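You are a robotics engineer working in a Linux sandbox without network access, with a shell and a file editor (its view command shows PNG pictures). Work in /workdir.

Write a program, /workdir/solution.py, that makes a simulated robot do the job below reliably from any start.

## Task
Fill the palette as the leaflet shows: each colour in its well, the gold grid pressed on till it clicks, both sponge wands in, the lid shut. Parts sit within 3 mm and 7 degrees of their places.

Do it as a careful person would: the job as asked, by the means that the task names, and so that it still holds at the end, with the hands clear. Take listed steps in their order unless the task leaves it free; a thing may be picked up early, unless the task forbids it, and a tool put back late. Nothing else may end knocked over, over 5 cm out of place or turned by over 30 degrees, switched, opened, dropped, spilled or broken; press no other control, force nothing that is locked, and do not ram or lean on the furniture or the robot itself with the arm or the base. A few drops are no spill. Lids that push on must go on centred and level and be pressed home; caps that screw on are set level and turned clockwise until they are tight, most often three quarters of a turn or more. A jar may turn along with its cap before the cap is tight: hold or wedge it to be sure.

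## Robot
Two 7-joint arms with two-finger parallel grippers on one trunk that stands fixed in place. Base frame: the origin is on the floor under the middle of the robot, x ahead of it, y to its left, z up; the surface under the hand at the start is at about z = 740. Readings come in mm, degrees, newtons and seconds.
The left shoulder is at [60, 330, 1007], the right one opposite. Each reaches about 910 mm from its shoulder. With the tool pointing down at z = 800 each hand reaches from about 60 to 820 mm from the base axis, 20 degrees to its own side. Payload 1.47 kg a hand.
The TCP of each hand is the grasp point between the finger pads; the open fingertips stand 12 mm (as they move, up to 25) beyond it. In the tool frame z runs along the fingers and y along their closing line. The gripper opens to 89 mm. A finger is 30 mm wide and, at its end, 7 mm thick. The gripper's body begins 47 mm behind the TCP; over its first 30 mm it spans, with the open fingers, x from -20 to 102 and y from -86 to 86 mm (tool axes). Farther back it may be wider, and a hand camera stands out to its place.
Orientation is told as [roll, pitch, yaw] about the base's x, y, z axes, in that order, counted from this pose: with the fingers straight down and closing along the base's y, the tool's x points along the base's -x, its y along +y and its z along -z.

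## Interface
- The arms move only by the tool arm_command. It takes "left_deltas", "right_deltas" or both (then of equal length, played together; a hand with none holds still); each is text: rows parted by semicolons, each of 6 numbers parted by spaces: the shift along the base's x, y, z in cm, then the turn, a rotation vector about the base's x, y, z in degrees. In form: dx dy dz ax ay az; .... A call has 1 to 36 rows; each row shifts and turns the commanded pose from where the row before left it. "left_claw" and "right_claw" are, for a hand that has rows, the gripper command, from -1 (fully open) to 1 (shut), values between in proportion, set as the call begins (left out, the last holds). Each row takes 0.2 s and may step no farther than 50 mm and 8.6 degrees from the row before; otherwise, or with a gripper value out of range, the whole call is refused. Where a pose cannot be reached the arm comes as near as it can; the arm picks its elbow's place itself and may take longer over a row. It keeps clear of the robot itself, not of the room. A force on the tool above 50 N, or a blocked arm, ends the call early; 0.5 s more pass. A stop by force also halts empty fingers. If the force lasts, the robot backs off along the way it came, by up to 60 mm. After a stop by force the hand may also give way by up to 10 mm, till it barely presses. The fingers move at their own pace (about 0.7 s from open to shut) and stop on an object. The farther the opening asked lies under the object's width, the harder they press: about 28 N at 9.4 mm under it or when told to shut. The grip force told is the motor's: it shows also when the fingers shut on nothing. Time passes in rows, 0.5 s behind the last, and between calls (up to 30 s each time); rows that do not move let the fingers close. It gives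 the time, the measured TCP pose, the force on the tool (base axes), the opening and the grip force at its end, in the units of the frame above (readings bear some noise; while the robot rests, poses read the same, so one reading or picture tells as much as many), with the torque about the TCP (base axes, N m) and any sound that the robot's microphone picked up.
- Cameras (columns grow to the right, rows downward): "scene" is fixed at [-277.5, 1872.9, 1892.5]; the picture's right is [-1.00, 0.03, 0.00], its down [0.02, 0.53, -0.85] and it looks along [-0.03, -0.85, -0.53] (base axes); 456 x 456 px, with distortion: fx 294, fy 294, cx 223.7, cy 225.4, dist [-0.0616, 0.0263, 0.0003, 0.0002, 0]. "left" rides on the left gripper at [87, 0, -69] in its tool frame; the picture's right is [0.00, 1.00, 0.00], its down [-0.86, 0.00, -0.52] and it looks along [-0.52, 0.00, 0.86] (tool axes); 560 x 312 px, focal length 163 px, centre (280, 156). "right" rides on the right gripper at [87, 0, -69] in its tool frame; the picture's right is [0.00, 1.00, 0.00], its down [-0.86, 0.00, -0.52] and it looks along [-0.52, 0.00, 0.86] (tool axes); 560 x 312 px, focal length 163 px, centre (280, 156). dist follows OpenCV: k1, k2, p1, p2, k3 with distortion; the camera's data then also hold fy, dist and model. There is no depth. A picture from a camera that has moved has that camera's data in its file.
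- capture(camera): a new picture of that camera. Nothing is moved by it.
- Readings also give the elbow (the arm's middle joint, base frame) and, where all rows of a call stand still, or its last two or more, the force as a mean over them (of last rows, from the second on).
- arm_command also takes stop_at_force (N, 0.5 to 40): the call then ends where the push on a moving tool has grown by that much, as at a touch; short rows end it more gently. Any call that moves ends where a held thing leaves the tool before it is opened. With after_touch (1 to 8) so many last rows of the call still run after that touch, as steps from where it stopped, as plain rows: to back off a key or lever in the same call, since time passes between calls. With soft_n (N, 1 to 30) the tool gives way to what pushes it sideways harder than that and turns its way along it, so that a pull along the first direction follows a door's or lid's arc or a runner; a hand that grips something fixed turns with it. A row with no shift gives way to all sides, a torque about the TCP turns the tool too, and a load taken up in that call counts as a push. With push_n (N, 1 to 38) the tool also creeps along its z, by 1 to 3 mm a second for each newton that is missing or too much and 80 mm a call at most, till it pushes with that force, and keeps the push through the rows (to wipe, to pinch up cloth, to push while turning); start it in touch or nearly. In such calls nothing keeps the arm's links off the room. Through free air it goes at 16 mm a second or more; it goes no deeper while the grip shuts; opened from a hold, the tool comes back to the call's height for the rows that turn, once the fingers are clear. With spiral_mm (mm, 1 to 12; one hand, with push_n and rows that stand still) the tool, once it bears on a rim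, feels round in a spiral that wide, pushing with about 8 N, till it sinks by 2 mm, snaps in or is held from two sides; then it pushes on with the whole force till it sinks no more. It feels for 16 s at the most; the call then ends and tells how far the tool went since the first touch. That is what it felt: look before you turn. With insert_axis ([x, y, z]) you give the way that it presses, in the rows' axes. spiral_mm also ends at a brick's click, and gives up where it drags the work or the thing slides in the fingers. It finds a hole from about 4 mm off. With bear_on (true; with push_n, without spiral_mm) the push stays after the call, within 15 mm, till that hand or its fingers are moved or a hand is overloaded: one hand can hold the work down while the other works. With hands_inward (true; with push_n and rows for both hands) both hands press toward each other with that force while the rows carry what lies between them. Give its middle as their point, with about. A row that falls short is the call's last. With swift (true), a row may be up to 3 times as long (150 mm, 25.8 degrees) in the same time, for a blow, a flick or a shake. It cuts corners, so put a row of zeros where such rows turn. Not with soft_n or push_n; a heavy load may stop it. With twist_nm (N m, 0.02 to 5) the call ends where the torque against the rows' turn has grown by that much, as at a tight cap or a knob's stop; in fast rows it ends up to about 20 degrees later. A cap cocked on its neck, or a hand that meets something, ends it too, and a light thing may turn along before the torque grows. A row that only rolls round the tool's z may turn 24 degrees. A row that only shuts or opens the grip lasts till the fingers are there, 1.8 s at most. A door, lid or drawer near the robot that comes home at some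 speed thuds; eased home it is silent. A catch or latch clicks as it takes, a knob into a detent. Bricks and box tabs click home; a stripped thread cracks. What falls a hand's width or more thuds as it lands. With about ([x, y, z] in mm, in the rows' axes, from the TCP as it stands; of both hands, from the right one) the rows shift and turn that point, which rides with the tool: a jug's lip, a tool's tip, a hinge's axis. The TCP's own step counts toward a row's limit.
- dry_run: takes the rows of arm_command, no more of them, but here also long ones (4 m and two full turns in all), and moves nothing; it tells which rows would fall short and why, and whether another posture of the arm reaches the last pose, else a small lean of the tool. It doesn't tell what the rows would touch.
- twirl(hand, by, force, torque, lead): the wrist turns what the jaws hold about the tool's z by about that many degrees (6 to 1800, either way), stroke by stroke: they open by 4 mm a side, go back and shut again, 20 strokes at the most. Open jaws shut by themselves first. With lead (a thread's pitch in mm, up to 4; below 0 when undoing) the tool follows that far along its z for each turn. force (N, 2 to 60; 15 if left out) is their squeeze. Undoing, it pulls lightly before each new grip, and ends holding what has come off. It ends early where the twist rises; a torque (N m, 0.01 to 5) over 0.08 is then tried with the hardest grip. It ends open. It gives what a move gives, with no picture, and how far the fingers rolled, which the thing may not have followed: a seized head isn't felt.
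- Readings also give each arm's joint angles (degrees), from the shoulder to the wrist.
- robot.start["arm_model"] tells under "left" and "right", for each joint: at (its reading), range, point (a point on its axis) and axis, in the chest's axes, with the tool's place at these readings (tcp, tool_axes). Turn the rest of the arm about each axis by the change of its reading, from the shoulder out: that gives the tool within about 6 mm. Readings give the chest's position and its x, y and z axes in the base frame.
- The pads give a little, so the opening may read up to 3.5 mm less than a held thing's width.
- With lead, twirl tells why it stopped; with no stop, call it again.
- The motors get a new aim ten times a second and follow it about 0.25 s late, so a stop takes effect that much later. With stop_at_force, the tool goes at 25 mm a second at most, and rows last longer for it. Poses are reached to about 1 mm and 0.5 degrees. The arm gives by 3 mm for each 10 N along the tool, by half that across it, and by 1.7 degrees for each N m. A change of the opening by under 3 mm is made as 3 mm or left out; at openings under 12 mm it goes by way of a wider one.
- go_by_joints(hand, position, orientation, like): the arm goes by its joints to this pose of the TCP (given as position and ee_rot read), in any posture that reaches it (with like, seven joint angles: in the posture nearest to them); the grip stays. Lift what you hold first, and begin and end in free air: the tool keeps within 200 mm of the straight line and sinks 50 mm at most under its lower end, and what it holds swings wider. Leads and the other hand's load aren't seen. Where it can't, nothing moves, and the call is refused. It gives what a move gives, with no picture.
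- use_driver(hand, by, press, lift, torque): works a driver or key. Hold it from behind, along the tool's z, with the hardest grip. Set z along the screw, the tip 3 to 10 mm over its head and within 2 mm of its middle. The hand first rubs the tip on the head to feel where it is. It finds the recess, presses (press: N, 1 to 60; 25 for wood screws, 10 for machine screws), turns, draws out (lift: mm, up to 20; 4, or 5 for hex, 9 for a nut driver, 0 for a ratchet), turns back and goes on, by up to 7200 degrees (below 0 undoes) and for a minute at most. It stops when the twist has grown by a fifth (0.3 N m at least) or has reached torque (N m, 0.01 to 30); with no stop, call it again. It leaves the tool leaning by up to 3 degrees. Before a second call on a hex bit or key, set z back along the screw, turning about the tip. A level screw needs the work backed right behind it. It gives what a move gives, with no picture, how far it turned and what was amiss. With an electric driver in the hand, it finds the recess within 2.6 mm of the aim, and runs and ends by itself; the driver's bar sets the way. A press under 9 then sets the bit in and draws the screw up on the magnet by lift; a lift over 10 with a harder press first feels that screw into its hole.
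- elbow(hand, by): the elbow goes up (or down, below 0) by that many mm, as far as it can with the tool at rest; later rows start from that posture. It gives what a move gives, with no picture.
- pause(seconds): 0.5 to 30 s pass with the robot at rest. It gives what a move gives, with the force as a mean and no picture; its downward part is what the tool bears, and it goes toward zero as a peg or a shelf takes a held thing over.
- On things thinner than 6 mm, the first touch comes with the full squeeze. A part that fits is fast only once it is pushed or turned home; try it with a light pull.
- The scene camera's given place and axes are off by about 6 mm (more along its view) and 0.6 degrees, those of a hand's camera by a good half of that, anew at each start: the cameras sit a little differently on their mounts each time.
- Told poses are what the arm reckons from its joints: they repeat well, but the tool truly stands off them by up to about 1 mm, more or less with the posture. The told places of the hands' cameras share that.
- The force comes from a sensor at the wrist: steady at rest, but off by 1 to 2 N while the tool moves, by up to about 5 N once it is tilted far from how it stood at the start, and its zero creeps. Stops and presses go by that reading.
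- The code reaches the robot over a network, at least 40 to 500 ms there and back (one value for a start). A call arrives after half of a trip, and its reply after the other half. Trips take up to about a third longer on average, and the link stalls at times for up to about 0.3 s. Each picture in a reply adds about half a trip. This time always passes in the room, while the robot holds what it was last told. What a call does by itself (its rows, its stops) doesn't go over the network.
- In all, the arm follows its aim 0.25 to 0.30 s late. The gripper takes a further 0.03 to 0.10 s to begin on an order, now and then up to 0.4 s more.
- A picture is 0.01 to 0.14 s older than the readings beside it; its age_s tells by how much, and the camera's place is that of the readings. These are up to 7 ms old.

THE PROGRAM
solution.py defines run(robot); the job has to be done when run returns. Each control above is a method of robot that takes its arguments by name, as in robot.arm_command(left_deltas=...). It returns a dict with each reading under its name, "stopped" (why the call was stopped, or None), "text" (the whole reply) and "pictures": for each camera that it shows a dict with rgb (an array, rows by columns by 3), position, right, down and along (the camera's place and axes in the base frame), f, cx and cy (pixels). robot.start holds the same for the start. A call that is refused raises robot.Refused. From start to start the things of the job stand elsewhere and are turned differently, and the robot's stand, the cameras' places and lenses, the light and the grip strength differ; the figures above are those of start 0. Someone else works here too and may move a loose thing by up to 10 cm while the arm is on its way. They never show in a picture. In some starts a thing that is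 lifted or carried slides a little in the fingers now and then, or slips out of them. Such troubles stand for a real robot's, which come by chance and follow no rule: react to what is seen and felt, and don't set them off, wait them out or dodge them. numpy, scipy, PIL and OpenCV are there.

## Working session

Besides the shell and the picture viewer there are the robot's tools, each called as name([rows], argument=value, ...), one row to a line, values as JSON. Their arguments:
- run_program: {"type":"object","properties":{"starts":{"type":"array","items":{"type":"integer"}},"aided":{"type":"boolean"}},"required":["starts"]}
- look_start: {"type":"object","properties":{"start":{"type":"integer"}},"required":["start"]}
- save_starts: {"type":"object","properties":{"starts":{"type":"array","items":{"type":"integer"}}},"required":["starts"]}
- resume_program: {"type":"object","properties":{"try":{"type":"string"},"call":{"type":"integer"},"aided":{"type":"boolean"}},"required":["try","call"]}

Start 0 reads:
clock: 0.0
left_position: [451.7, 101.1, 1030.1]
left_ee_rot: [0.0, 0.0, 0.0]
left_contact_force: [0.0, 0.0, 0.0]
left_torque: [0.0, 0.0, 0.0]
left_grip_width: 88.8
left_gripper_force: 0.2
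left_joint angles: [27.5, -4.8, 2.7, 112.0, 0.2, 72.8, -149.9]
left_elbow: [83.1, 315.1, 1302.9]
right_position: [410.1, -295.3, 1040.1]
right_ee_rot: [0.1, -0.1, 0.0]
right_contact_force: [0.0, 0.0, 0.0]
right_torque: [0.0, 0.0, 0.0]
right_grip_width: 88.8
right_gripper_force: 0.1
right_joint angles: [-47.6, -35.4, 40.8, 127.9, 22.6, 81.1, 163.8]
right_elbow: [-7.0, -204.8, 1269.1]
chest position: [-0.1, -0.1, 1006.9]
chest axes: [[1.0, 0.0, 0.0], [0.0, 1.0, 0.0], [0.0, 0.0, 1.0]]
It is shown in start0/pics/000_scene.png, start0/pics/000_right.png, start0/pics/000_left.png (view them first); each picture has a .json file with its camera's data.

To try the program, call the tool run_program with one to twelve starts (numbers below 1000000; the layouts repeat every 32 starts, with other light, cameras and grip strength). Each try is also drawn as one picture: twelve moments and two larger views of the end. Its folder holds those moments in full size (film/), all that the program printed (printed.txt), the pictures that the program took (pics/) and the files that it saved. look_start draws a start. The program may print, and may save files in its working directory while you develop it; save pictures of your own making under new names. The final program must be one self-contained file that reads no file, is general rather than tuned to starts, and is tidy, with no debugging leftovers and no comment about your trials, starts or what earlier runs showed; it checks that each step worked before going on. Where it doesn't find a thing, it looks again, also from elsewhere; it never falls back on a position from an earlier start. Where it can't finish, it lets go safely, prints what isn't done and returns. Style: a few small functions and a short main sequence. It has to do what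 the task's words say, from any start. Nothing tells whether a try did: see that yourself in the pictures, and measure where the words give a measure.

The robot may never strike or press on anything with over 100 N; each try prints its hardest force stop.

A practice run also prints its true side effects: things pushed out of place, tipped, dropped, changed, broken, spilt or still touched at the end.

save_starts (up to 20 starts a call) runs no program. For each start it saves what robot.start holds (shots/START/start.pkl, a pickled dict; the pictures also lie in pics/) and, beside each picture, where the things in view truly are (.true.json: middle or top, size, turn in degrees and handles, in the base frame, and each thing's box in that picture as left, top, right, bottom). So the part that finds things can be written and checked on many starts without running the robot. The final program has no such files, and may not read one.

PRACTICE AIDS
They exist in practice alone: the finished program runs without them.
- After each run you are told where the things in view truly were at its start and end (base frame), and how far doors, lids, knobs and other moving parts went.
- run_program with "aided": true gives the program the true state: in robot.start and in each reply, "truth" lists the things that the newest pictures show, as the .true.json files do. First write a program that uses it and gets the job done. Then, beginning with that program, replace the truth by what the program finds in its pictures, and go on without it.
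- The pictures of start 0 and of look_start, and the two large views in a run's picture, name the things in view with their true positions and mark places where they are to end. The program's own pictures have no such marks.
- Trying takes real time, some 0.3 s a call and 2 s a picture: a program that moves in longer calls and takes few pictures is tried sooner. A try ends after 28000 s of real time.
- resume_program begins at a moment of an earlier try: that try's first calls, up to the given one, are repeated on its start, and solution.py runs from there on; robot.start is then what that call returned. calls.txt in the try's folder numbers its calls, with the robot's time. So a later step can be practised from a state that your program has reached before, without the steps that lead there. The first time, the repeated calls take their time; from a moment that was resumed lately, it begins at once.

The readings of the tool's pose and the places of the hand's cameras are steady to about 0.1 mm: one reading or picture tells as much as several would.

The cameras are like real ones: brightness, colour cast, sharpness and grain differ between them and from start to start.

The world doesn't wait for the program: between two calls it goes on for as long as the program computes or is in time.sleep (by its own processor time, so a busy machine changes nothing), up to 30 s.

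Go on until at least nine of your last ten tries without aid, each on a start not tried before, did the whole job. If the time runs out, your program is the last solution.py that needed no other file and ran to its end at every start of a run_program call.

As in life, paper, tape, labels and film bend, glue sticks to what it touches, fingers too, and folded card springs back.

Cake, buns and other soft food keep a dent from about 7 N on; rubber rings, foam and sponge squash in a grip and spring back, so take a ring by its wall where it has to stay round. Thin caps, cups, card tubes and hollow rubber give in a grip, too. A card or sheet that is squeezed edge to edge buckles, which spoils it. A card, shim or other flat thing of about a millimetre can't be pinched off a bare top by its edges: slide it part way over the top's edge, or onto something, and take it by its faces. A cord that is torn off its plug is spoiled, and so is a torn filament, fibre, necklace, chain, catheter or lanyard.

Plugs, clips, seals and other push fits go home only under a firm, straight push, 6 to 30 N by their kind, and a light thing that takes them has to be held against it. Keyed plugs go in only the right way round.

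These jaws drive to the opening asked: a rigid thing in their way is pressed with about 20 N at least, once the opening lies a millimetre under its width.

```bash
cd /workdir; ls -laR . | head -50; cat start0/pics/*.json; nproc; free -g; python3 -V; pip list 2>/dev/null | head -50
```

```text
.:
total 16
drwxr-xr-x  4 agent agent 4096 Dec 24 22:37 .
drwxr-xr-x 22 root  root  4096 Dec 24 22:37 ..
drwxr-xr-x  2 agent agent 4096 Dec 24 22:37 pics
drwxr-xr-x  3 agent agent 4096 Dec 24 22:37 start0

./pics:
total 8
drwxr-xr-x 2 agent agent 4096 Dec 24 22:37 .
drwxr-xr-x 4 agent agent 4096 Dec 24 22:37 ..

./start0:
total 12
drwxr-xr-x 3 agent agent 4096 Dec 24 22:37 .
drwxr-xr-x 4 agent agent 4096 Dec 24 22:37 ..
drwxr-xr-x 2 agent agent 4096 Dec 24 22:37 pics

./start0/pics:
total 760
drwxr-xr-x 2 agent agent   4096 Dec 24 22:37 .
drwxr-xr-x 3 agent agent   4096 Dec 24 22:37 ..
-rw-r--r-- 1 agent agent    195 Jan  1  1970 000_left.json
-rw-r--r-- 1 agent agent 245912 Jan  1  1970 000_left.png
-rw-r--r-- 1 agent agent    193 Jan  1  1970 000_right.json
-rw-r--r-- 1 agent agent 224377 Jan  1  1970 000_right.png
-rw-r--r-- 1 agent agent    274 Jan  1  1970 000_scene.json
-rw-r--r-- 1 agent agent 281612 Jan  1  1970 000_scene.png
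{"position": [365.3, 101.8, 1100.3], "right": [0.0014, 1.0, -0.0006], "down": [0.8551, -0.0009, 0.5184], "along": [0.5184, -0.0012, -0.8551], "f": 162.6, "cx": 280.0, "cy": 156.0, "age_s": 0.024}{"position": [322.8, -294.7, 1109.4], "right": [0.001, 1.0, 0.0011], "down": [0.8544, -0.0015, 0.5197], "along": [0.5197, 0.0004, -0.8544], "f": 162.6, "cx": 280.0, "cy": 156.0, "age_s": 0.043}{"position": [-277.5, 1872.9, 1892.5], "right": [-0.9995, 0.03, 0.0], "down": [0.0159, 0.5312, -0.8471], "along": [-0.0254, -0.8467, -0.5315], "f": 294.0, "cx": 223.7, "cy": 225.4, "fy": 294.0, "dist": [-0.0616, 0.0263, 0.0003, 0.0002, 0], "model": "radial", "age_s": 0.024}2
               total        used        free      shared  buff/cache   available
Mem:               3           0           3           0           0           3
Swap:              0           0           0
Python 3.13.15
```

View /workdir/start0/pics/000_scene.png

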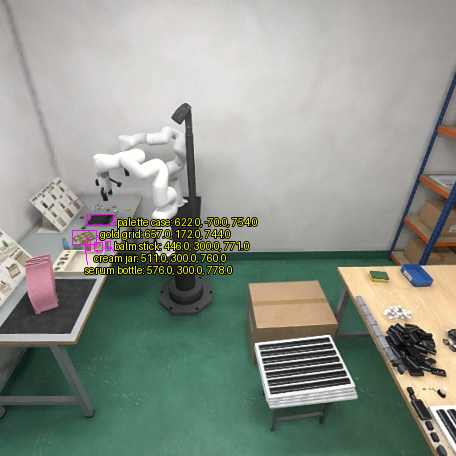

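View /workdir/start0/pics/000_right.png

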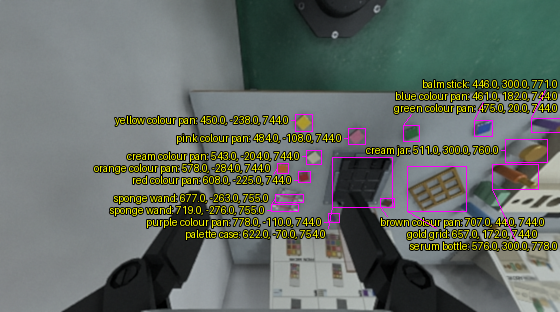

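View /workdir/start0/pics/000_left.png

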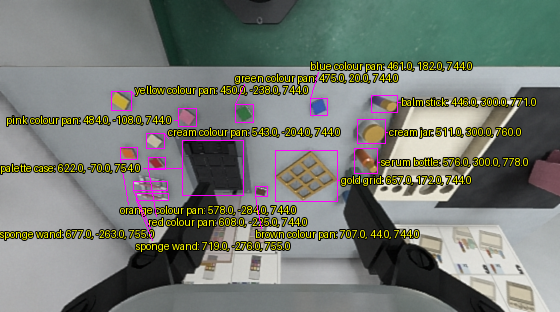

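save_starts(starts=[0,1,2,3,4,5,6,7,8,9,10,11,12,13,14,15])

```text
shots/0: start.pkl, pics/000_scene.true.json, pics/000_right.true.json, pics/000_left.true.json
shots/1: start.pkl, pics/000_scene.true.json, pics/000_right.true.json, pics/000_left.true.json
shots/2: start.pkl, pics/000_scene.true.json, pics/000_right.true.json, pics/000_left.true.json
shots/3: start.pkl, pics/000_scene.true.json, pics/000_right.true.json, pics/000_left.true.json
shots/4: start.pkl, pics/000_scene.true.json, pics/000_right.true.json, pics/000_left.true.json
shots/5: start.pkl, pics/000_scene.true.json, pics/000_right.true.json, pics/000_left.true.json
shots/6: start.pkl, pics/000_scene.true.json, pics/000_right.true.json, pics/000_left.true.json
shots/7: start.pkl, pics/000_scene.true.json, pics/000_right.true.json, pics/000_left.true.json
shots/8: start.pkl, pics/000_scene.true.json, pics/000_right.true.json, pics/000_left.true.json
shots/9: start.pkl, pics/000_scene.true.json, pics/000_right.true.json, pics/000_left.true.json
shots/10: start.pkl, pics/000_scene.true.json, pics/000_right.true.json, pics/000_left.true.json
shots/11: start.pkl, pics/000_scene.true.json, pics/000_right.true.json, pics/000_left.true.json
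shots/12: start.pkl, pics/000_scene.true.json, pics/000_right.true.json, pics/000_left.true.json
shots/13: start.pkl, pics/000_scene.true.json, pics/000_right.true.json, pics/000_left.true.json
shots/14: start.pkl, pics/000_scene.true.json, pics/000_right.true.json, pics/000_left.true.json
shots/15: start.pkl, pics/000_scene.true.json, pics/000_right.true.json, pics/000_left.true.json
```

look_start(start=1)

```text
clock: 0.0
left_position: [461.4, 45.9, 1009.2]
left_ee_rot: [0.1, -0.2, -0.2]
left_contact_force: [0.0, 0.0, 0.0]
left_torque: [0.0, 0.0, 0.0]
left_grip_width: 88.8
left_gripper_force: 0.0
left_joint angles: [29.1, 2.8, 6.4, 106.7, -0.5, 70.4, -144.5]
left_elbow: [115.1, 293.1, 1297.1]
right_position: [382.1, -374.7, 1078.6]
right_ee_rot: [-0.1, -0.1, 0.0]
right_contact_force: [0.0, 0.0, 0.0]
right_torque: [0.0, 0.0, 0.0]
right_grip_width: 88.8
right_gripper_force: 0.0
right_joint angles: [-58.2, -39.2, 34.7, 125.3, 21.0, 88.4, 149.5]
right_elbow: [5.1, -185.1, 1260.9]
chest position: [0.1, 0.0, 1007.1]
chest axes: [[1.0, 0.0, 0.0], [0.0, 1.0, 0.0], [0.0, 0.0, 1.0]]
pictures: runs/002_start1/pics/000_scene.png, runs/002_start1/pics/000_right.png, runs/002_start1/pics/000_left.png
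```

```bash
cd /workdir; ls -R shots/0 runs; cat shots/0/pics/000_left.true.json; echo; cat shots/0/pics/000_right.true.json; echo;  cat shots/0/pics/000_scene.true.json; python3 -c "
import pickle
d=pickle.load(open('shots/0/start.pkl','rb'))
for k,v in d.items():
    if k=='pictures':
        for c,p in v.items(): print(c,{a:(b if a!='rgb' else b.shape) for a,b in p.items()})
    else: print(k,':',v)
"
```

```text
runs:
002_start1

runs/002_start1:
pics

runs/002_start1/pics:
000_left.json
000_left.png
000_right.json
000_right.png
000_scene.json
000_scene.png

shots/0:
pics
start.pkl

shots/0/pics:
000_left.json
000_left.png
000_left.true.json
000_right.json
000_right.png
000_right.true.json
000_scene.json
000_scene.png
000_scene.true.json
{"time_s": 0.0, "things": [{"name": "cream colour pan", "centre": [543.0, -204.0, 744.0], "size": [28.0, 28.0, 8.0], "yaw": 132.0, "tilt": 0, "foot_top_z": [740.0, 748.0], "box": [146, 133, 164, 148]}, {"name": "yellow colour pan", "centre": [450.0, -238.0, 744.0], "size": [28.0, 28.0, 8.0], "yaw": -135.0, "tilt": 0, "foot_top_z": [740.0, 748.0], "box": [111, 91, 131, 110]}, {"name": "orange colour pan", "centre": [578.0, -284.0, 744.0], "size": [28.0, 28.0, 8.0], "yaw": 174.0, "tilt": 0, "foot_top_z": [740.0, 748.0], "box": [120, 147, 137, 159]}, {"name": "pink colour pan", "centre": [484.0, -108.0, 744.0], "size": [28.0, 28.0, 8.0], "yaw": -43.0, "tilt": 0, "foot_top_z": [740.0, 748.0], "box": [178, 108, 196, 126]}, {"name": "red colour pan", "centre": [608.0, -225.0, 744.0], "size": [28.0, 28.0, 8.0], "yaw": -74.0, "tilt": 0, "foot_top_z": [740.0, 748.0], "box": [148, 157, 165, 169]}, {"name": "brown colour pan", "centre": [707.0, 44.0, 744.0], "size": [28.0, 28.0, 8.0], "yaw": 72.0, "tilt": 0, "foot_top_z": [740.0, 748.0], "box":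 [255, 186, 267, 196]}, {"name": "green colour pan", "centre": [475.0, 20.0, 744.0], "size": [28.0, 28.0, 8.0], "yaw": 121.0, "tilt": 0, "foot_top_z": [740.0, 748.0], "box": [235, 104, 253, 122]}, {"name": "blue colour pan", "centre": [461.0, 182.0, 744.0], "size": [28.0, 28.0, 8.0], "yaw": 26.0, "tilt": 0, "foot_top_z": [740.0, 748.0], "box": [310, 98, 327, 115]}, {"name": "purple colour pan", "centre": [778.0, -110.0, 744.0], "size": [28.0, 28.0, 8.0], "yaw": -31.0, "tilt": 0, "foot_top_z": [740.0, 748.0]}, {"name": "sponge wand", "centre": [677.0, -263.0, 755.0], "size": [8.0, 8.0, 87.0], "yaw": 164.0, "tilt": 90, "foot_top_z": [750.0, 760.0], "box": [133, 181, 167, 190]}, {"name": "sponge wand", "centre": [719.0, -276.0, 755.0], "size": [8.0, 8.0, 87.0], "yaw": 164.0, "tilt": 90, "foot_top_z": [750.0, 760.0], "box": [136, 193, 168, 200]}, {"name": "gold grid", "centre": [657.0, 172.0, 744.0], "size": [122.0, 122.0, 8.0], "yaw": 132.0, "tilt": 0, "foot_top_z": [740.0, 748.0], "box": [275, 150, 337, 201]}, {"name": "balm stick", "centre": [446.0, 300.0, 771.0], "size": [18.0, 18.0, 62.0], "yaw": -84.0, "tilt": 0, "foot_top_z": [740.0, 802.0], "box": [371, 95, 397, 112]}, {"name": "cream jar", "centre": [511.0, 300.0, 760.0], "size": [42.0, 42.0, 40.0], "yaw": -84.0, "tilt": 0, "foot_top_z": [740.0, 780.0], "box": [357, 119, 385, 143]}, {"name": "serum bottle", "centre": [576.0, 300.0, 778.0], "size": [25.0, 25.0, 76.0], "yaw": -84.0, "tilt": 0, "foot_top_z": [740.0, 816.0], "box": [354, 148, 377, 173]}, {"name": "palette case", "centre": [622.0, -70.0, 754.0], "size": [122.0, 163.0, 21.0], "yaw": -90.0, "tilt": 0, "foot_top_z": [744.0, 765.0], "box": [182, 140, 243, 195]}]}
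{"time_s": 0.0, "things": [{"name": "cream colour pan", "centre": [543.0, -204.0, 744.0], "size": [28.0, 28.0, 8.0], "yaw": 132.0, "tilt": 0, "foot_top_z": [740.0, 748.0], "box": [306, 150, 321, 164]}, {"name": "yellow colour pan", "centre": [450.0, -238.0, 744.0], "size": [28.0, 28.0, 8.0], "yaw": -135.0, "tilt": 0, "foot_top_z": [740.0, 748.0], "box": [295, 114, 312, 131]}, {"name": "orange colour pan", "centre": [578.0, -284.0, 744.0], "size": [28.0, 28.0, 8.0], "yaw": 174.0, "tilt": 0, "foot_top_z": [740.0, 748.0], "box": [277, 163, 288, 173]}, {"name": "pink colour pan", "centre": [484.0, -108.0, 744.0], "size": [28.0, 28.0, 8.0], "yaw": -43.0, "tilt": 0, "foot_top_z": [740.0, 748.0], "box": [348, 128, 365, 144]}, {"name": "red colour pan", "centre": [608.0, -225.0, 744.0], "size": [28.0, 28.0, 8.0], "yaw": -74.0, "tilt": 0, "foot_top_z": [740.0, 748.0], "box": [298, 171, 310, 182]}, {"name": "brown colour pan", "centre": [707.0, 44.0, 744.0], "size": [28.0, 28.0, 8.0], "yaw": 72.0, "tilt": 0, "foot_top_z": [740.0, 748.0], "box": [380, 198, 394, 207]}, {"name": "green colour pan", "centre": [475.0, 20.0, 744.0], "size": [28.0, 28.0, 8.0], "yaw": 121.0, "tilt": 0, "foot_top_z": [740.0, 748.0], "box": [403, 125, 419, 141]}, {"name": "blue colour pan", "centre": [461.0, 182.0, 744.0], "size": [28.0, 28.0, 8.0], "yaw": 26.0, "tilt": 0, "foot_top_z": [740.0, 748.0], "box": [474, 120, 492, 136]}, {"name": "purple colour pan", "centre": [778.0, -110.0, 744.0], "size": [28.0, 28.0, 8.0], "yaw": -31.0, "tilt": 0, "foot_top_z": [740.0, 748.0], "box": [328, 213, 339, 222]}, {"name": "sponge wand", "centre": [677.0, -263.0, 755.0], "size": [8.0, 8.0, 87.0], "yaw": 164.0, "tilt": 90, "foot_top_z": [750.0, 760.0], "box": [275, 194, 303, 202]}, {"name": "sponge wand", "centre": [719.0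, -276.0, 755.0], "size": [8.0, 8.0, 87.0], "yaw": 164.0, "tilt": 90, "foot_top_z": [750.0, 760.0], "box": [271, 204, 298, 211]}, {"name": "gold grid", "centre": [657.0, 172.0, 744.0], "size": [122.0, 122.0, 8.0], "yaw": 132.0, "tilt": 0, "foot_top_z": [740.0, 748.0], "box": [407, 166, 466, 211]}, {"name": "balm stick", "centre": [446.0, 300.0, 771.0], "size": [18.0, 18.0, 62.0], "yaw": -84.0, "tilt": 0, "foot_top_z": [740.0, 802.0], "box": [531, 118, 560, 132]}, {"name": "cream jar", "centre": [511.0, 300.0, 760.0], "size": [42.0, 42.0, 40.0], "yaw": -84.0, "tilt": 0, "foot_top_z": [740.0, 780.0], "box": [505, 139, 547, 162]}, {"name": "serum bottle", "centre": [576.0, 300.0, 778.0], "size": [25.0, 25.0, 76.0], "yaw": -84.0, "tilt": 0, "foot_top_z": [740.0, 816.0], "box": [492, 164, 538, 189]}, {"name": "palette case", "centre": [622.0, -70.0, 754.0], "size": [122.0, 163.0, 21.0], "yaw": -90.0, "tilt": 0, "foot_top_z": [744.0, 765.0], "box": [332, 157, 392, 207]}]}
{"time_s": 0.0, "things": [{"name": "cream colour pan", "centre": [543.0, -204.0, 744.0], "size": [28.0, 28.0, 8.0], "yaw": 132.0, "tilt": 0, "foot_top_z": [740.0, 748.0]}, {"name": "yellow colour pan", "centre": [450.0, -238.0, 744.0], "size": [28.0, 28.0, 8.0], "yaw": -135.0, "tilt": 0, "foot_top_z": [740.0, 748.0]}, {"name": "orange colour pan", "centre": [578.0, -284.0, 744.0], "size": [28.0, 28.0, 8.0], "yaw": 174.0, "tilt": 0, "foot_top_z": [740.0, 748.0]}, {"name": "pink colour pan", "centre": [484.0, -108.0, 744.0], "size": [28.0, 28.0, 8.0], "yaw": -43.0, "tilt": 0, "foot_top_z": [740.0, 748.0]}, {"name": "red colour pan", "centre": [608.0, -225.0, 744.0], "size": [28.0, 28.0, 8.0], "yaw": -74.0, "tilt": 0, "foot_top_z": [740.0, 748.0]}, {"name": "brown colour pan", "centre": [707.0, 44.0, 744.0], "size":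 [28.0, 28.0, 8.0], "yaw": 72.0, "tilt": 0, "foot_top_z": [740.0, 748.0]}, {"name": "green colour pan", "centre": [475.0, 20.0, 744.0], "size": [28.0, 28.0, 8.0], "yaw": 121.0, "tilt": 0, "foot_top_z": [740.0, 748.0]}, {"name": "blue colour pan", "centre": [461.0, 182.0, 744.0], "size": [28.0, 28.0, 8.0], "yaw": 26.0, "tilt": 0, "foot_top_z": [740.0, 748.0]}, {"name": "purple colour pan", "centre": [778.0, -110.0, 744.0], "size": [28.0, 28.0, 8.0], "yaw": -31.0, "tilt": 0, "foot_top_z": [740.0, 748.0]}, {"name": "sponge wand", "centre": [677.0, -263.0, 755.0], "size": [8.0, 8.0, 87.0], "yaw": 164.0, "tilt": 90, "foot_top_z": [750.0, 760.0]}, {"name": "sponge wand", "centre": [719.0, -276.0, 755.0], "size": [8.0, 8.0, 87.0], "yaw": 164.0, "tilt": 90, "foot_top_z": [750.0, 760.0]}, {"name": "gold grid", "centre": [657.0, 172.0, 744.0], "size": [122.0, 122.0, 8.0], "yaw": 132.0, "tilt": 0, "foot_top_z": [740.0, 748.0], "box": [72, 230, 96, 244]}, {"name": "balm stick", "centre": [446.0, 300.0, 771.0], "size": [18.0, 18.0, 62.0], "yaw": -84.0, "tilt": 0, "foot_top_z": [740.0, 802.0], "box": [105, 241, 110, 250]}, {"name": "cream jar", "centre": [511.0, 300.0, 760.0], "size": [42.0, 42.0, 40.0], "yaw": -84.0, "tilt": 0, "foot_top_z": [740.0, 780.0], "box": [94, 242, 102, 250]}, {"name": "serum bottle", "centre": [576.0, 300.0, 778.0], "size": [25.0, 25.0, 76.0], "yaw": -84.0, "tilt": 0, "foot_top_z": [740.0, 816.0], "box": [85, 239, 90, 250]}, {"name": "palette case", "centre": [622.0, -70.0, 754.0], "size": [122.0, 163.0, 21.0], "yaw": -90.0, "tilt": 0, "foot_top_z": [744.0, 765.0], "box": [87, 214, 113, 225]}]}stopped : None
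text : clock: 0.0
left_position: [451.7, 101.1, 1030.1]
left_ee_rot: [0.0, 0.0, 0.0]
left_contact_force: [0.0, 0.0, 0.0]
left_torque: [0.0, 0.0, 0.0]
left_grip_width: 88.8
left_gripper_force: 0.2
left_joint angles: [27.5, -4.8, 2.7, 112.0, 0.2, 72.8, -149.9]
left_elbow: [83.1, 315.1, 1302.9]
right_position: [410.1, -295.3, 1040.1]
right_ee_rot: [0.1, -0.1, 0.0]
right_contact_force: [0.0, 0.0, 0.0]
right_torque: [0.0, 0.0, 0.0]
right_grip_width: 88.8
right_gripper_force: 0.1
right_joint angles: [-47.6, -35.4, 40.8, 127.9, 22.6, 81.1, 163.8]
right_elbow: [-7.0, -204.8, 1269.1]
chest position: [-0.1, -0.1, 1006.9]
chest axes: [[1.0, 0.0, 0.0], [0.0, 1.0, 0.0], [0.0, 0.0, 1.0]]
clock : 0.0
left_position : [451.7, 101.1, 1030.1]
left_ee_rot : [0.0, 0.0, 0.0]
left_contact_force : [0.0, 0.0, 0.0]
left_torque : [0.0, 0.0, 0.0]
left_grip_width : 88.8
left_gripper_force : 0.2
left_joint angles : [27.5, -4.8, 2.7, 112.0, 0.2, 72.8, -149.9]
left_elbow : [83.1, 315.1, 1302.9]
right_position : [410.1, -295.3, 1040.1]
right_ee_rot : [0.1, -0.1, 0.0]
right_contact_force : [0.0, 0.0, 0.0]
right_torque : [0.0, 0.0, 0.0]
right_grip_width : 88.8
right_gripper_force : 0.1
right_joint angles : [-47.6, -35.4, 40.8, 127.9, 22.6, 81.1, 163.8]
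right_elbow : [-7.0, -204.8, 1269.1]
chest position : [-0.1, -0.1, 1006.9]
chest axes : [[1.0, 0.0, 0.0], [0.0, 1.0, 0.0], [0.0, 0.0, 1.0]]
scene {'position': array([-277.5, 1872.9, 1892.5]), 'right': array([-0.9995,  0.03  ,  0.    ]), 'down': array([ 0.0159,  0.5312, -0.8471]), 'along': array([-0.0254, -0.8467, -0.5315]), 'f': 294.0, 'cx': 223.7, 'cy': 225.4, 'fy': 294.0, 'dist': array([-0.0616,  0.0263,  0.0003,  0.0002,  0.    ]), 'model': 'radial', 'age_s': 0.024, 'rgb': (456, 456, 3)}
right {'position': array([ 322.8, -294.7, 1109.4]), 'right': array([0.001 , 1.    , 0.0011]), 'down': array([ 0.8544, -0.0015,  0.5197]), 'along': array([ 5.197e-01,  4.000e-04, -8.544e-01]), 'f': 162.6, 'cx': 280.0, 'cy': 156.0, 'age_s': 0.043, 'rgb': (312, 560, 3)}
left {'position': array([ 365.3,  101.8, 1100.3]), 'right': array([ 1.4e-03,  1.0e+00, -6.0e-04]), 'down': array([ 0.8551, -0.0009,  0.5184]), 'along': array([ 0.5184, -0.0012, -0.8551]), 'f': 162.6, 'cx': 280.0, 'cy': 156.0, 'age_s': 0.024, 'rgb': (312, 560, 3)}
arm_model : {'left': {'at': [27.52, -4.85, 2.68, 111.96, 0.23, 72.85, -149.87], 'range': [[-175.0, 175.0], [-116.0, 118.0], [-175.0, 175.0], [-3.0, 181.0], [-175.0, 175.0], [-95.0, 178.0], [-175.0, 175.0]], 'point': [[60.0, 330.0, 0.0], [60.0, 330.0, 0.0], [38.0, 341.4, 292.0], [83.2, 315.1, 296.4], [386.0, 139.2, 269.6], [386.0, 139.2, 269.6], [451.8, 101.0, 172.7]], 'axis': [[0.0, 0.0, -1.0], [0.462, 0.8869, 0.0], [0.075, -0.0391, -0.9964], [0.5028, 0.8644, 0.0039], [-0.8267, 0.4795, 0.2943], [0.5017, 0.865, 0.0001], [-0.0006, 0.0002, 1.0]], 'slides': [False, False, False, False, False, False, False], 'tcp': [451.8, 101.0, 22.9], 'tool_axes': [[-1.0, -0.0002, -0.0006], [-0.0002, 1.0, -0.0002], [0.0006, -0.0002, -1.0]]}, 'right': {'at': [-47.64, -35.44, 40.78, 127.89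, 22.65, 81.07, 163.76], 'range': [[-175.0, 175.0], [-116.0, 118.0], [-175.0, 175.0], [-3.0, 181.0], [-175.0, 175.0], [-95.0, 178.0], [-175.0, 175.0]], 'point': [[60.0, -330.0, 0.0], [60.0, -330.0, 0.0], [-54.5, -204.4, 238.7], [-7.3, -205.3, 261.8], [336.5, -274.3, 279.8], [336.5, -274.3, 279.8], [409.7, -295.3, 182.9]], 'axis': [[0.0, 0.0, 1.0], [0.739, 0.6737, 0.0], [-0.3907, 0.4285, 0.8147], [0.2011, 0.9034, -0.3787], [0.9489, -0.2757, -0.1538], [0.2793, 0.9602, 0.0019], [0.002, 0.0014, -1.0]], 'slides': [False, False, False, False, False, False, False], 'tcp': [410.0, -295.1, 33.1], 'tool_axes': [[-1.0, -0.0004, -0.002], [-0.0004, 1.0, 0.0014], [0.002, 0.0014, -1.0]]}}
```

```bash
cd /workdir; mkdir -p tools view; cat > tools/mont.py <<'E'
import pickle,cv2,numpy as np,sys
out=sys.argv[1]
ims=[]
for s in sys.argv[2:]:
    d=pickle.load(open(f'shots/{s}/start.pkl','rb'))
    a=np.hstack([d['pictures'][c]['rgb'] for c in('right','left')])
    a=np.ascontiguousarray(a)
    cv2.putText(a,s,(5,20),0,0.7,(255,255,0),2)
    ims.append(a)
cv2.imwrite(out,cv2.resize(np.vstack(ims),None,fx=1.5,fy=1.5,interpolation=cv2.INTER_CUBIC)[...,::-1])
E
python3 tools/mont.py view/a.png 0 1 2 3;python3 tools/mont.py view/b.png 4 5 6 7; python3 - <<'E'
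import json
for s in range(16):
    T={}
    for c in('left','right','scene'):
        for t in json.load(open(f'shots/{s}/pics/000_{c}.true.json'))['things']:
            T[(t['name'],tuple(t['centre']))]=t
    print('start',s)
    for t in T.values(): print('   ',t['name'],t['centre'],t['size'],t['yaw'],t['tilt'],t['foot_top_z'],{k:v for k,v in t.items() if k not in('name','centre','size','yaw','tilt','foot_top_z','box')} or '')
    if s>4:break
E
```

```text
start 0
    cream colour pan [543.0, -204.0, 744.0] [28.0, 28.0, 8.0] 132.0 0 [740.0, 748.0] 
    yellow colour pan [450.0, -238.0, 744.0] [28.0, 28.0, 8.0] -135.0 0 [740.0, 748.0] 
    orange colour pan [578.0, -284.0, 744.0] [28.0, 28.0, 8.0] 174.0 0 [740.0, 748.0] 
    pink colour pan [484.0, -108.0, 744.0] [28.0, 28.0, 8.0] -43.0 0 [740.0, 748.0] 
    red colour pan [608.0, -225.0, 744.0] [28.0, 28.0, 8.0] -74.0 0 [740.0, 748.0] 
    brown colour pan [707.0, 44.0, 744.0] [28.0, 28.0, 8.0] 72.0 0 [740.0, 748.0] 
    green colour pan [475.0, 20.0, 744.0] [28.0, 28.0, 8.0] 121.0 0 [740.0, 748.0] 
    blue colour pan [461.0, 182.0, 744.0] [28.0, 28.0, 8.0] 26.0 0 [740.0, 748.0] 
    purple colour pan [778.0, -110.0, 744.0] [28.0, 28.0, 8.0] -31.0 0 [740.0, 748.0] 
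    sponge wand [677.0, -263.0, 755.0] [8.0, 8.0, 87.0] 164.0 90 [750.0, 760.0] 
    sponge wand [719.0, -276.0, 755.0] [8.0, 8.0, 87.0] 164.0 90 [750.0, 760.0] 
    gold grid [657.0, 172.0, 744.0] [122.0, 122.0, 8.0] 132.0 0 [740.0, 748.0] 
    balm stick [446.0, 300.0, 771.0] [18.0, 18.0, 62.0] -84.0 0 [740.0, 802.0] 
    cream jar [511.0, 300.0, 760.0] [42.0, 42.0, 40.0] -84.0 0 [740.0, 780.0] 
    serum bottle [576.0, 300.0, 778.0] [25.0, 25.0, 76.0] -84.0 0 [740.0, 816.0] 
    palette case [622.0, -70.0, 754.0] [122.0, 163.0, 21.0] -90.0 0 [744.0, 765.0] 
start 1
    cream colour pan [493.0, 14.0, 744.0] [28.0, 28.0, 8.0] -87.0 0 [740.0, 748.0] 
    yellow colour pan [645.0, -290.0, 744.0] [28.0, 28.0, 8.0] 35.0 0 [740.0, 748.0] 
    orange colour pan [628.0, -402.0, 744.0] [28.0, 28.0, 8.0] -3.0 0 [740.0, 748.0] 
    pink colour pan [409.0, 33.0, 744.0] [28.0, 28.0, 8.0] -93.0 0 [740.0, 748.0] 
    red colour pan [384.0, -47.0, 744.0] [28.0, 28.0, 8.0] 28.0 0 [740.0, 748.0] 
    brown colour pan [440.0, 133.0, 744.0] [28.0, 28.0, 8.0] -131.0 0 [740.0, 748.0] 
    green colour pan [392.0, -366.0, 744.0] [28.0, 28.0, 8.0] -16.0 0 [740.0, 748.0] 
    blue colour pan [543.0, 153.0, 744.0] [28.0, 28.0, 8.0] 144.0 0 [740.0, 748.0] 
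    purple colour pan [416.0, -171.0, 744.0] [28.0, 28.0, 8.0] 66.0 0 [740.0, 748.0] 
    sponge wand [494.0, -336.0, 755.0] [8.0, 8.0, 87.0] -149.0 90 [750.0, 760.0] 
    sponge wand [531.0, -314.0, 755.0] [8.0, 8.0, 87.0] -149.0 90 [750.0, 760.0] 
    gold grid [687.0, 107.0, 744.0] [122.0, 122.0, 8.0] 90.0 0 [740.0, 748.0] 
    serum bottle [526.0, 250.0, 778.0] [25.0, 25.0, 76.0] -84.0 0 [740.0, 816.0] 
    balm stick [396.0, 250.0, 771.0] [18.0, 18.0, 62.0] -84.0 0 [740.0, 802.0] 
    cream jar [461.0, 250.0, 760.0] [42.0, 42.0, 40.0] -84.0 0 [740.0, 780.0] Traceback (most recent call last):
  File "<stdin>", line 8, in <module>
KeyError: 'size'
```

View /workdir/view/a.png

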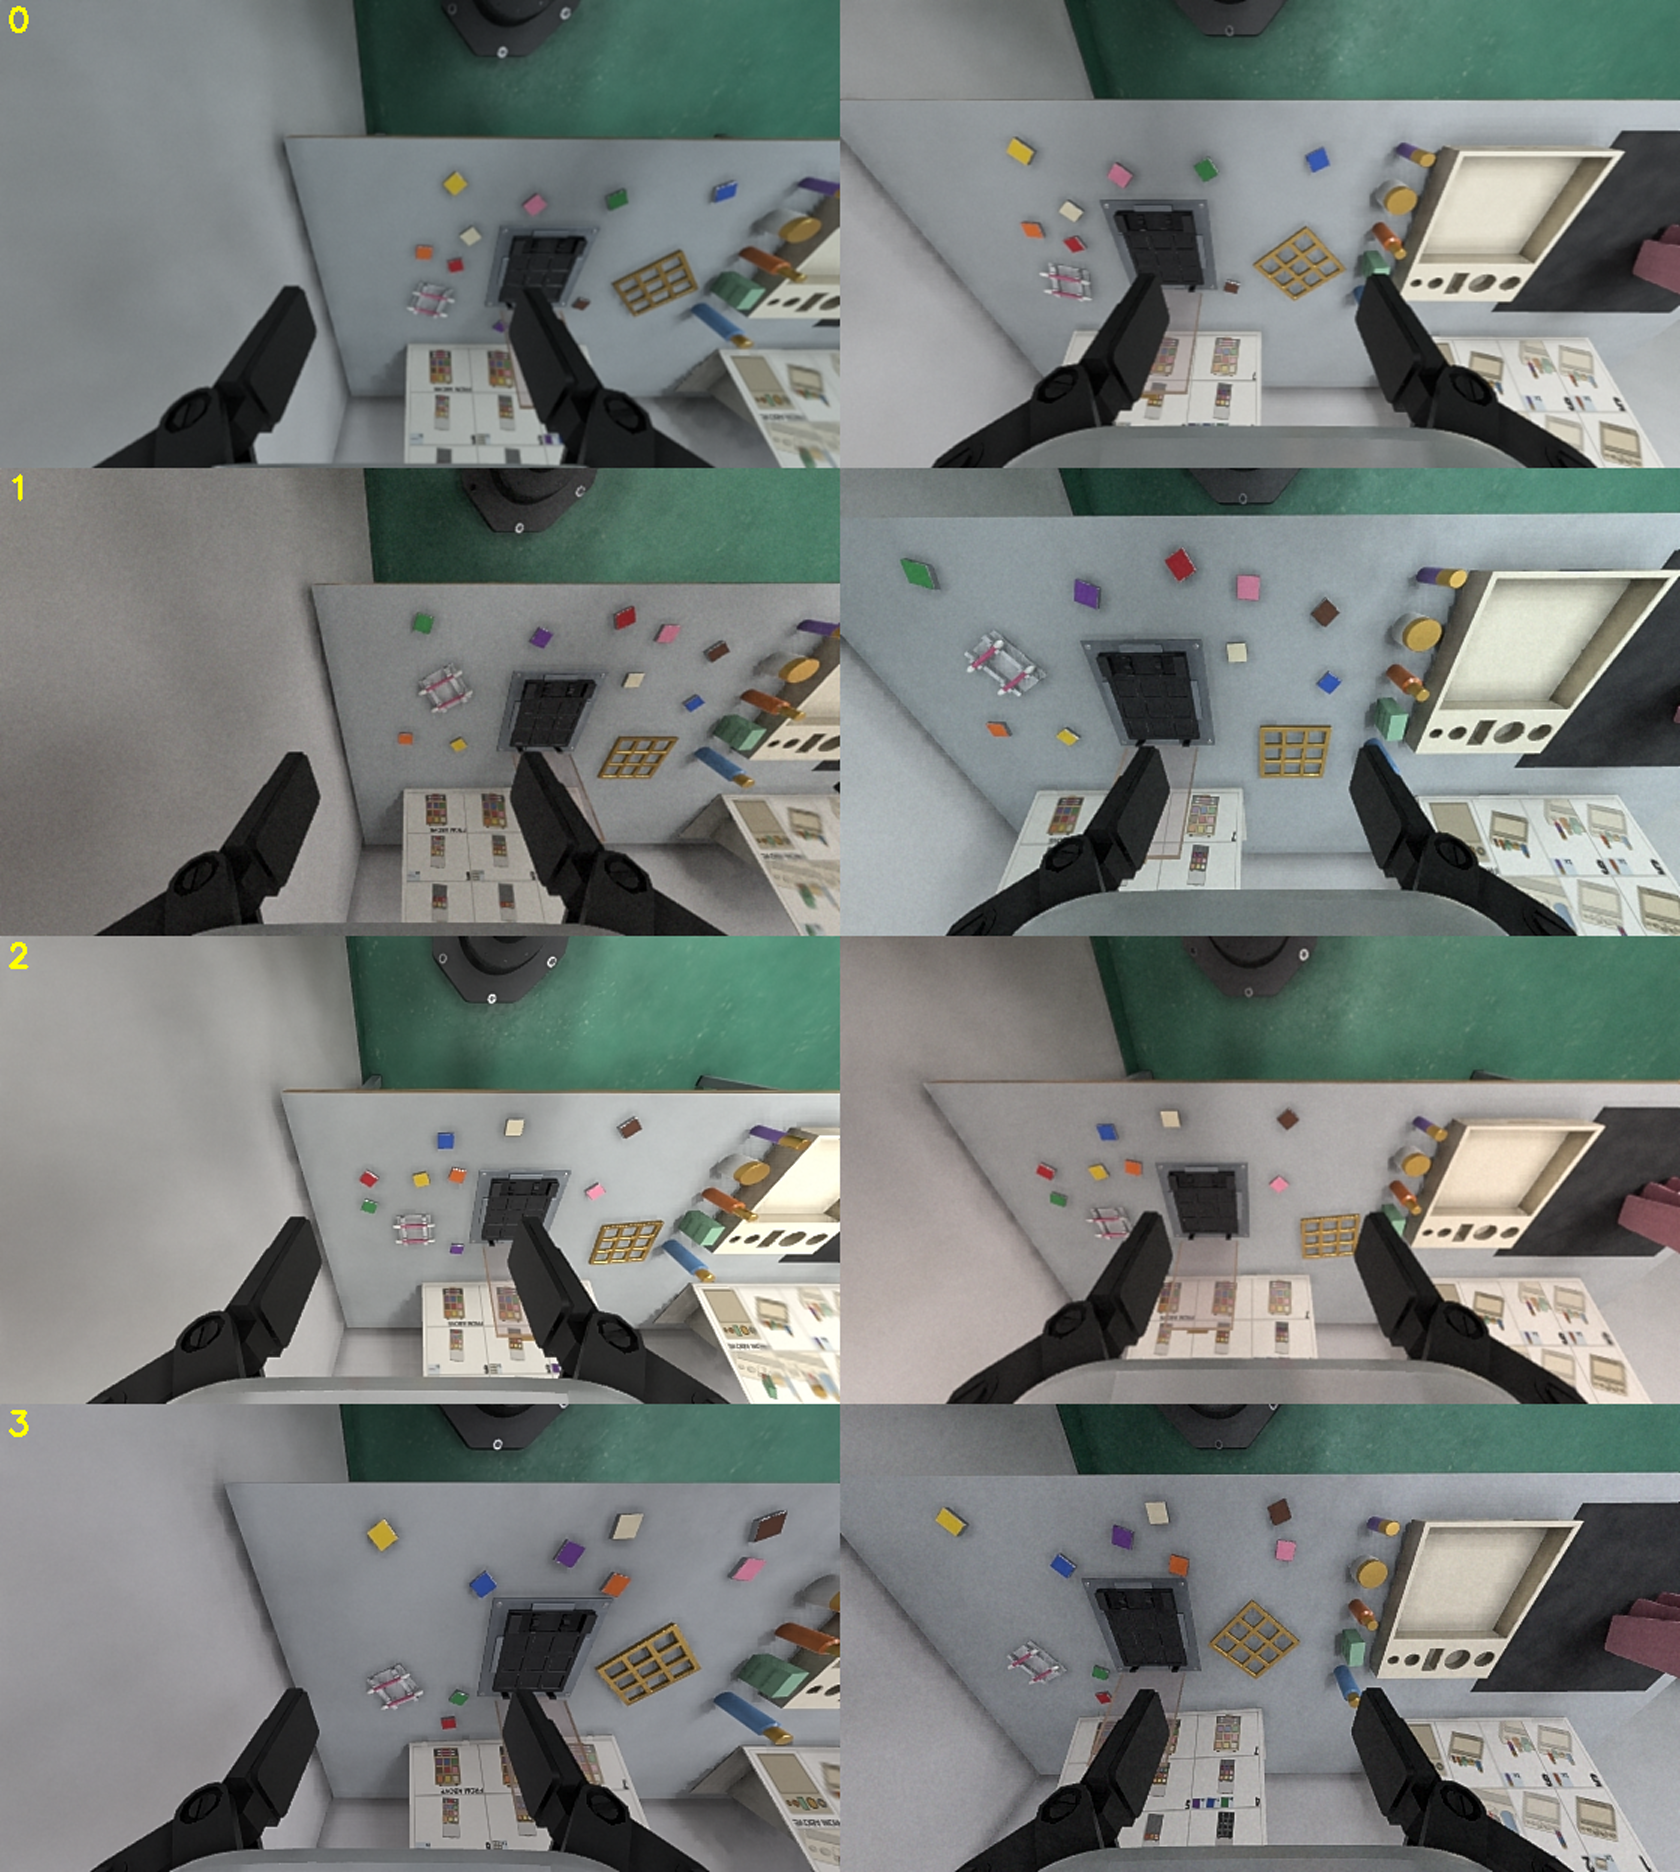

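View /workdir/view/b.png

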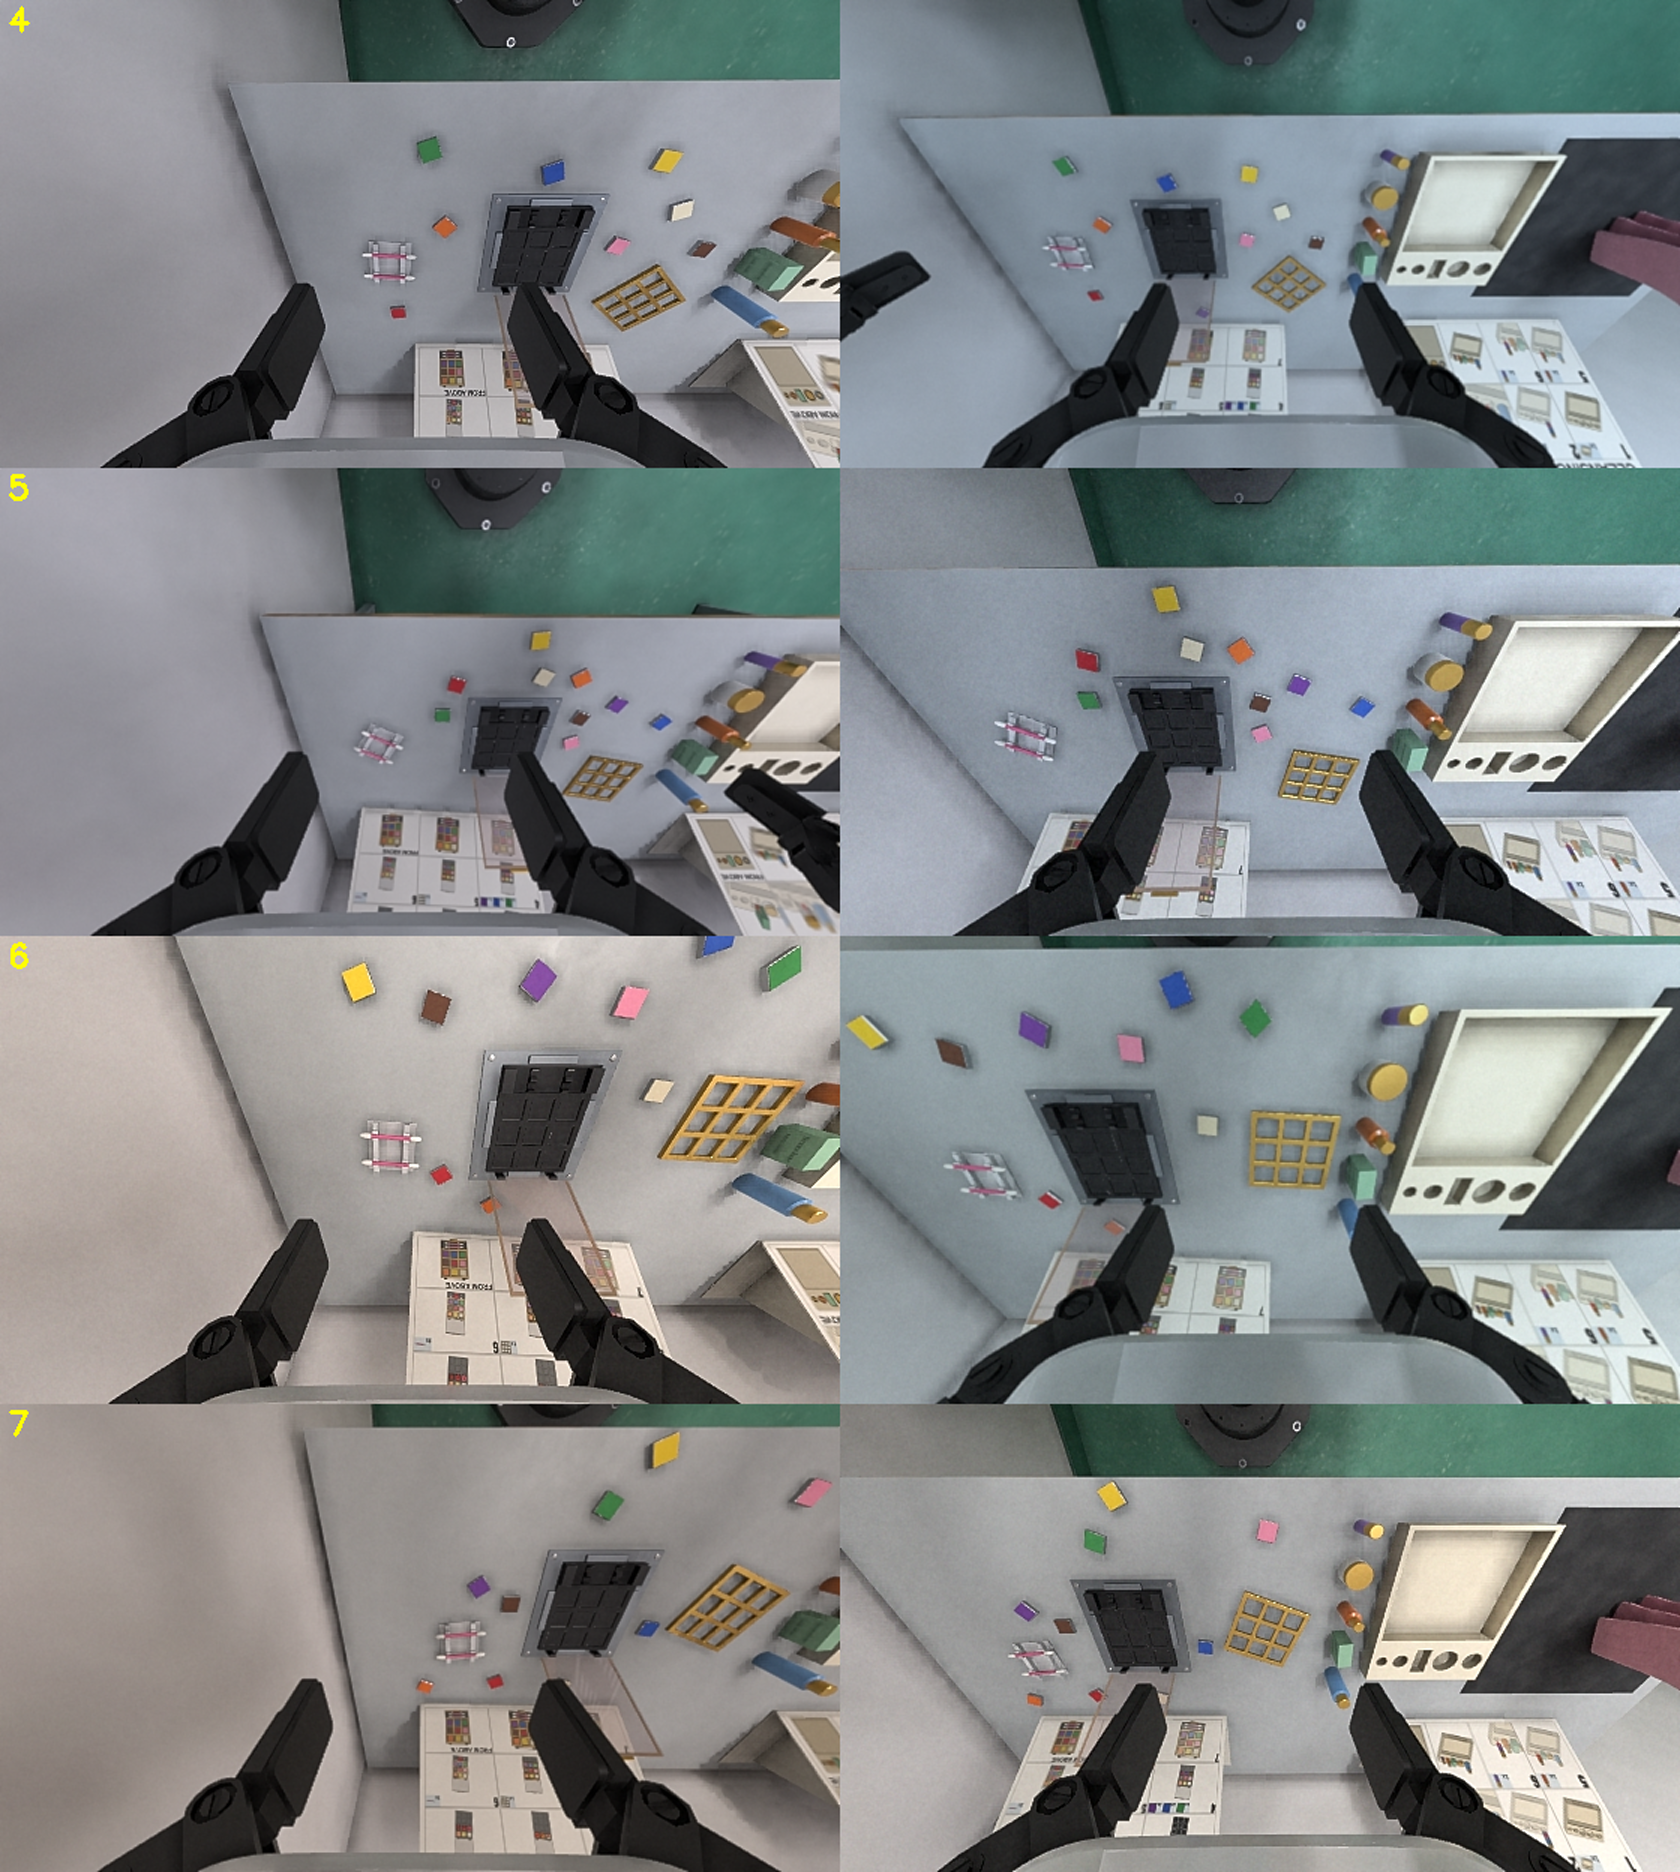

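save_starts(starts=[16,17,18,19,20,21,22,23,24,25,26,27,28,29,30,31])

```text
shots/16: start.pkl, pics/000_scene.true.json, pics/000_right.true.json, pics/000_left.true.json
shots/17: start.pkl, pics/000_scene.true.json, pics/000_right.true.json, pics/000_left.true.json
shots/18: start.pkl, pics/000_scene.true.json, pics/000_right.true.json, pics/000_left.true.json
shots/19: start.pkl, pics/000_scene.true.json, pics/000_right.true.json, pics/000_left.true.json
shots/20: start.pkl, pics/000_scene.true.json, pics/000_right.true.json, pics/000_left.true.json
shots/21: start.pkl, pics/000_scene.true.json, pics/000_right.true.json, pics/000_left.true.json
shots/22: start.pkl, pics/000_scene.true.json, pics/000_right.true.json, pics/000_left.true.json
shots/23: start.pkl, pics/000_scene.true.json, pics/000_right.true.json, pics/000_left.true.json
shots/24: start.pkl, pics/000_scene.true.json, pics/000_right.true.json, pics/000_left.true.json
shots/25: start.pkl, pics/000_scene.true.json, pics/000_right.true.json, pics/000_left.true.json
shots/26: start.pkl, pics/000_scene.true.json, pics/000_right.true.json, pics/000_left.true.json
shots/27: start.pkl, pics/000_scene.true.json, pics/000_right.true.json, pics/000_left.true.json
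shots/28: start.pkl, pics/000_scene.true.json, pics/000_right.true.json, pics/000_left.true.json
shots/29: start.pkl, pics/000_scene.true.json, pics/000_right.true.json, pics/000_left.true.json
shots/30: start.pkl, pics/000_scene.true.json, pics/000_right.true.json, pics/000_left.true.json
shots/31: start.pkl, pics/000_scene.true.json, pics/000_right.true.json, pics/000_left.true.json
```

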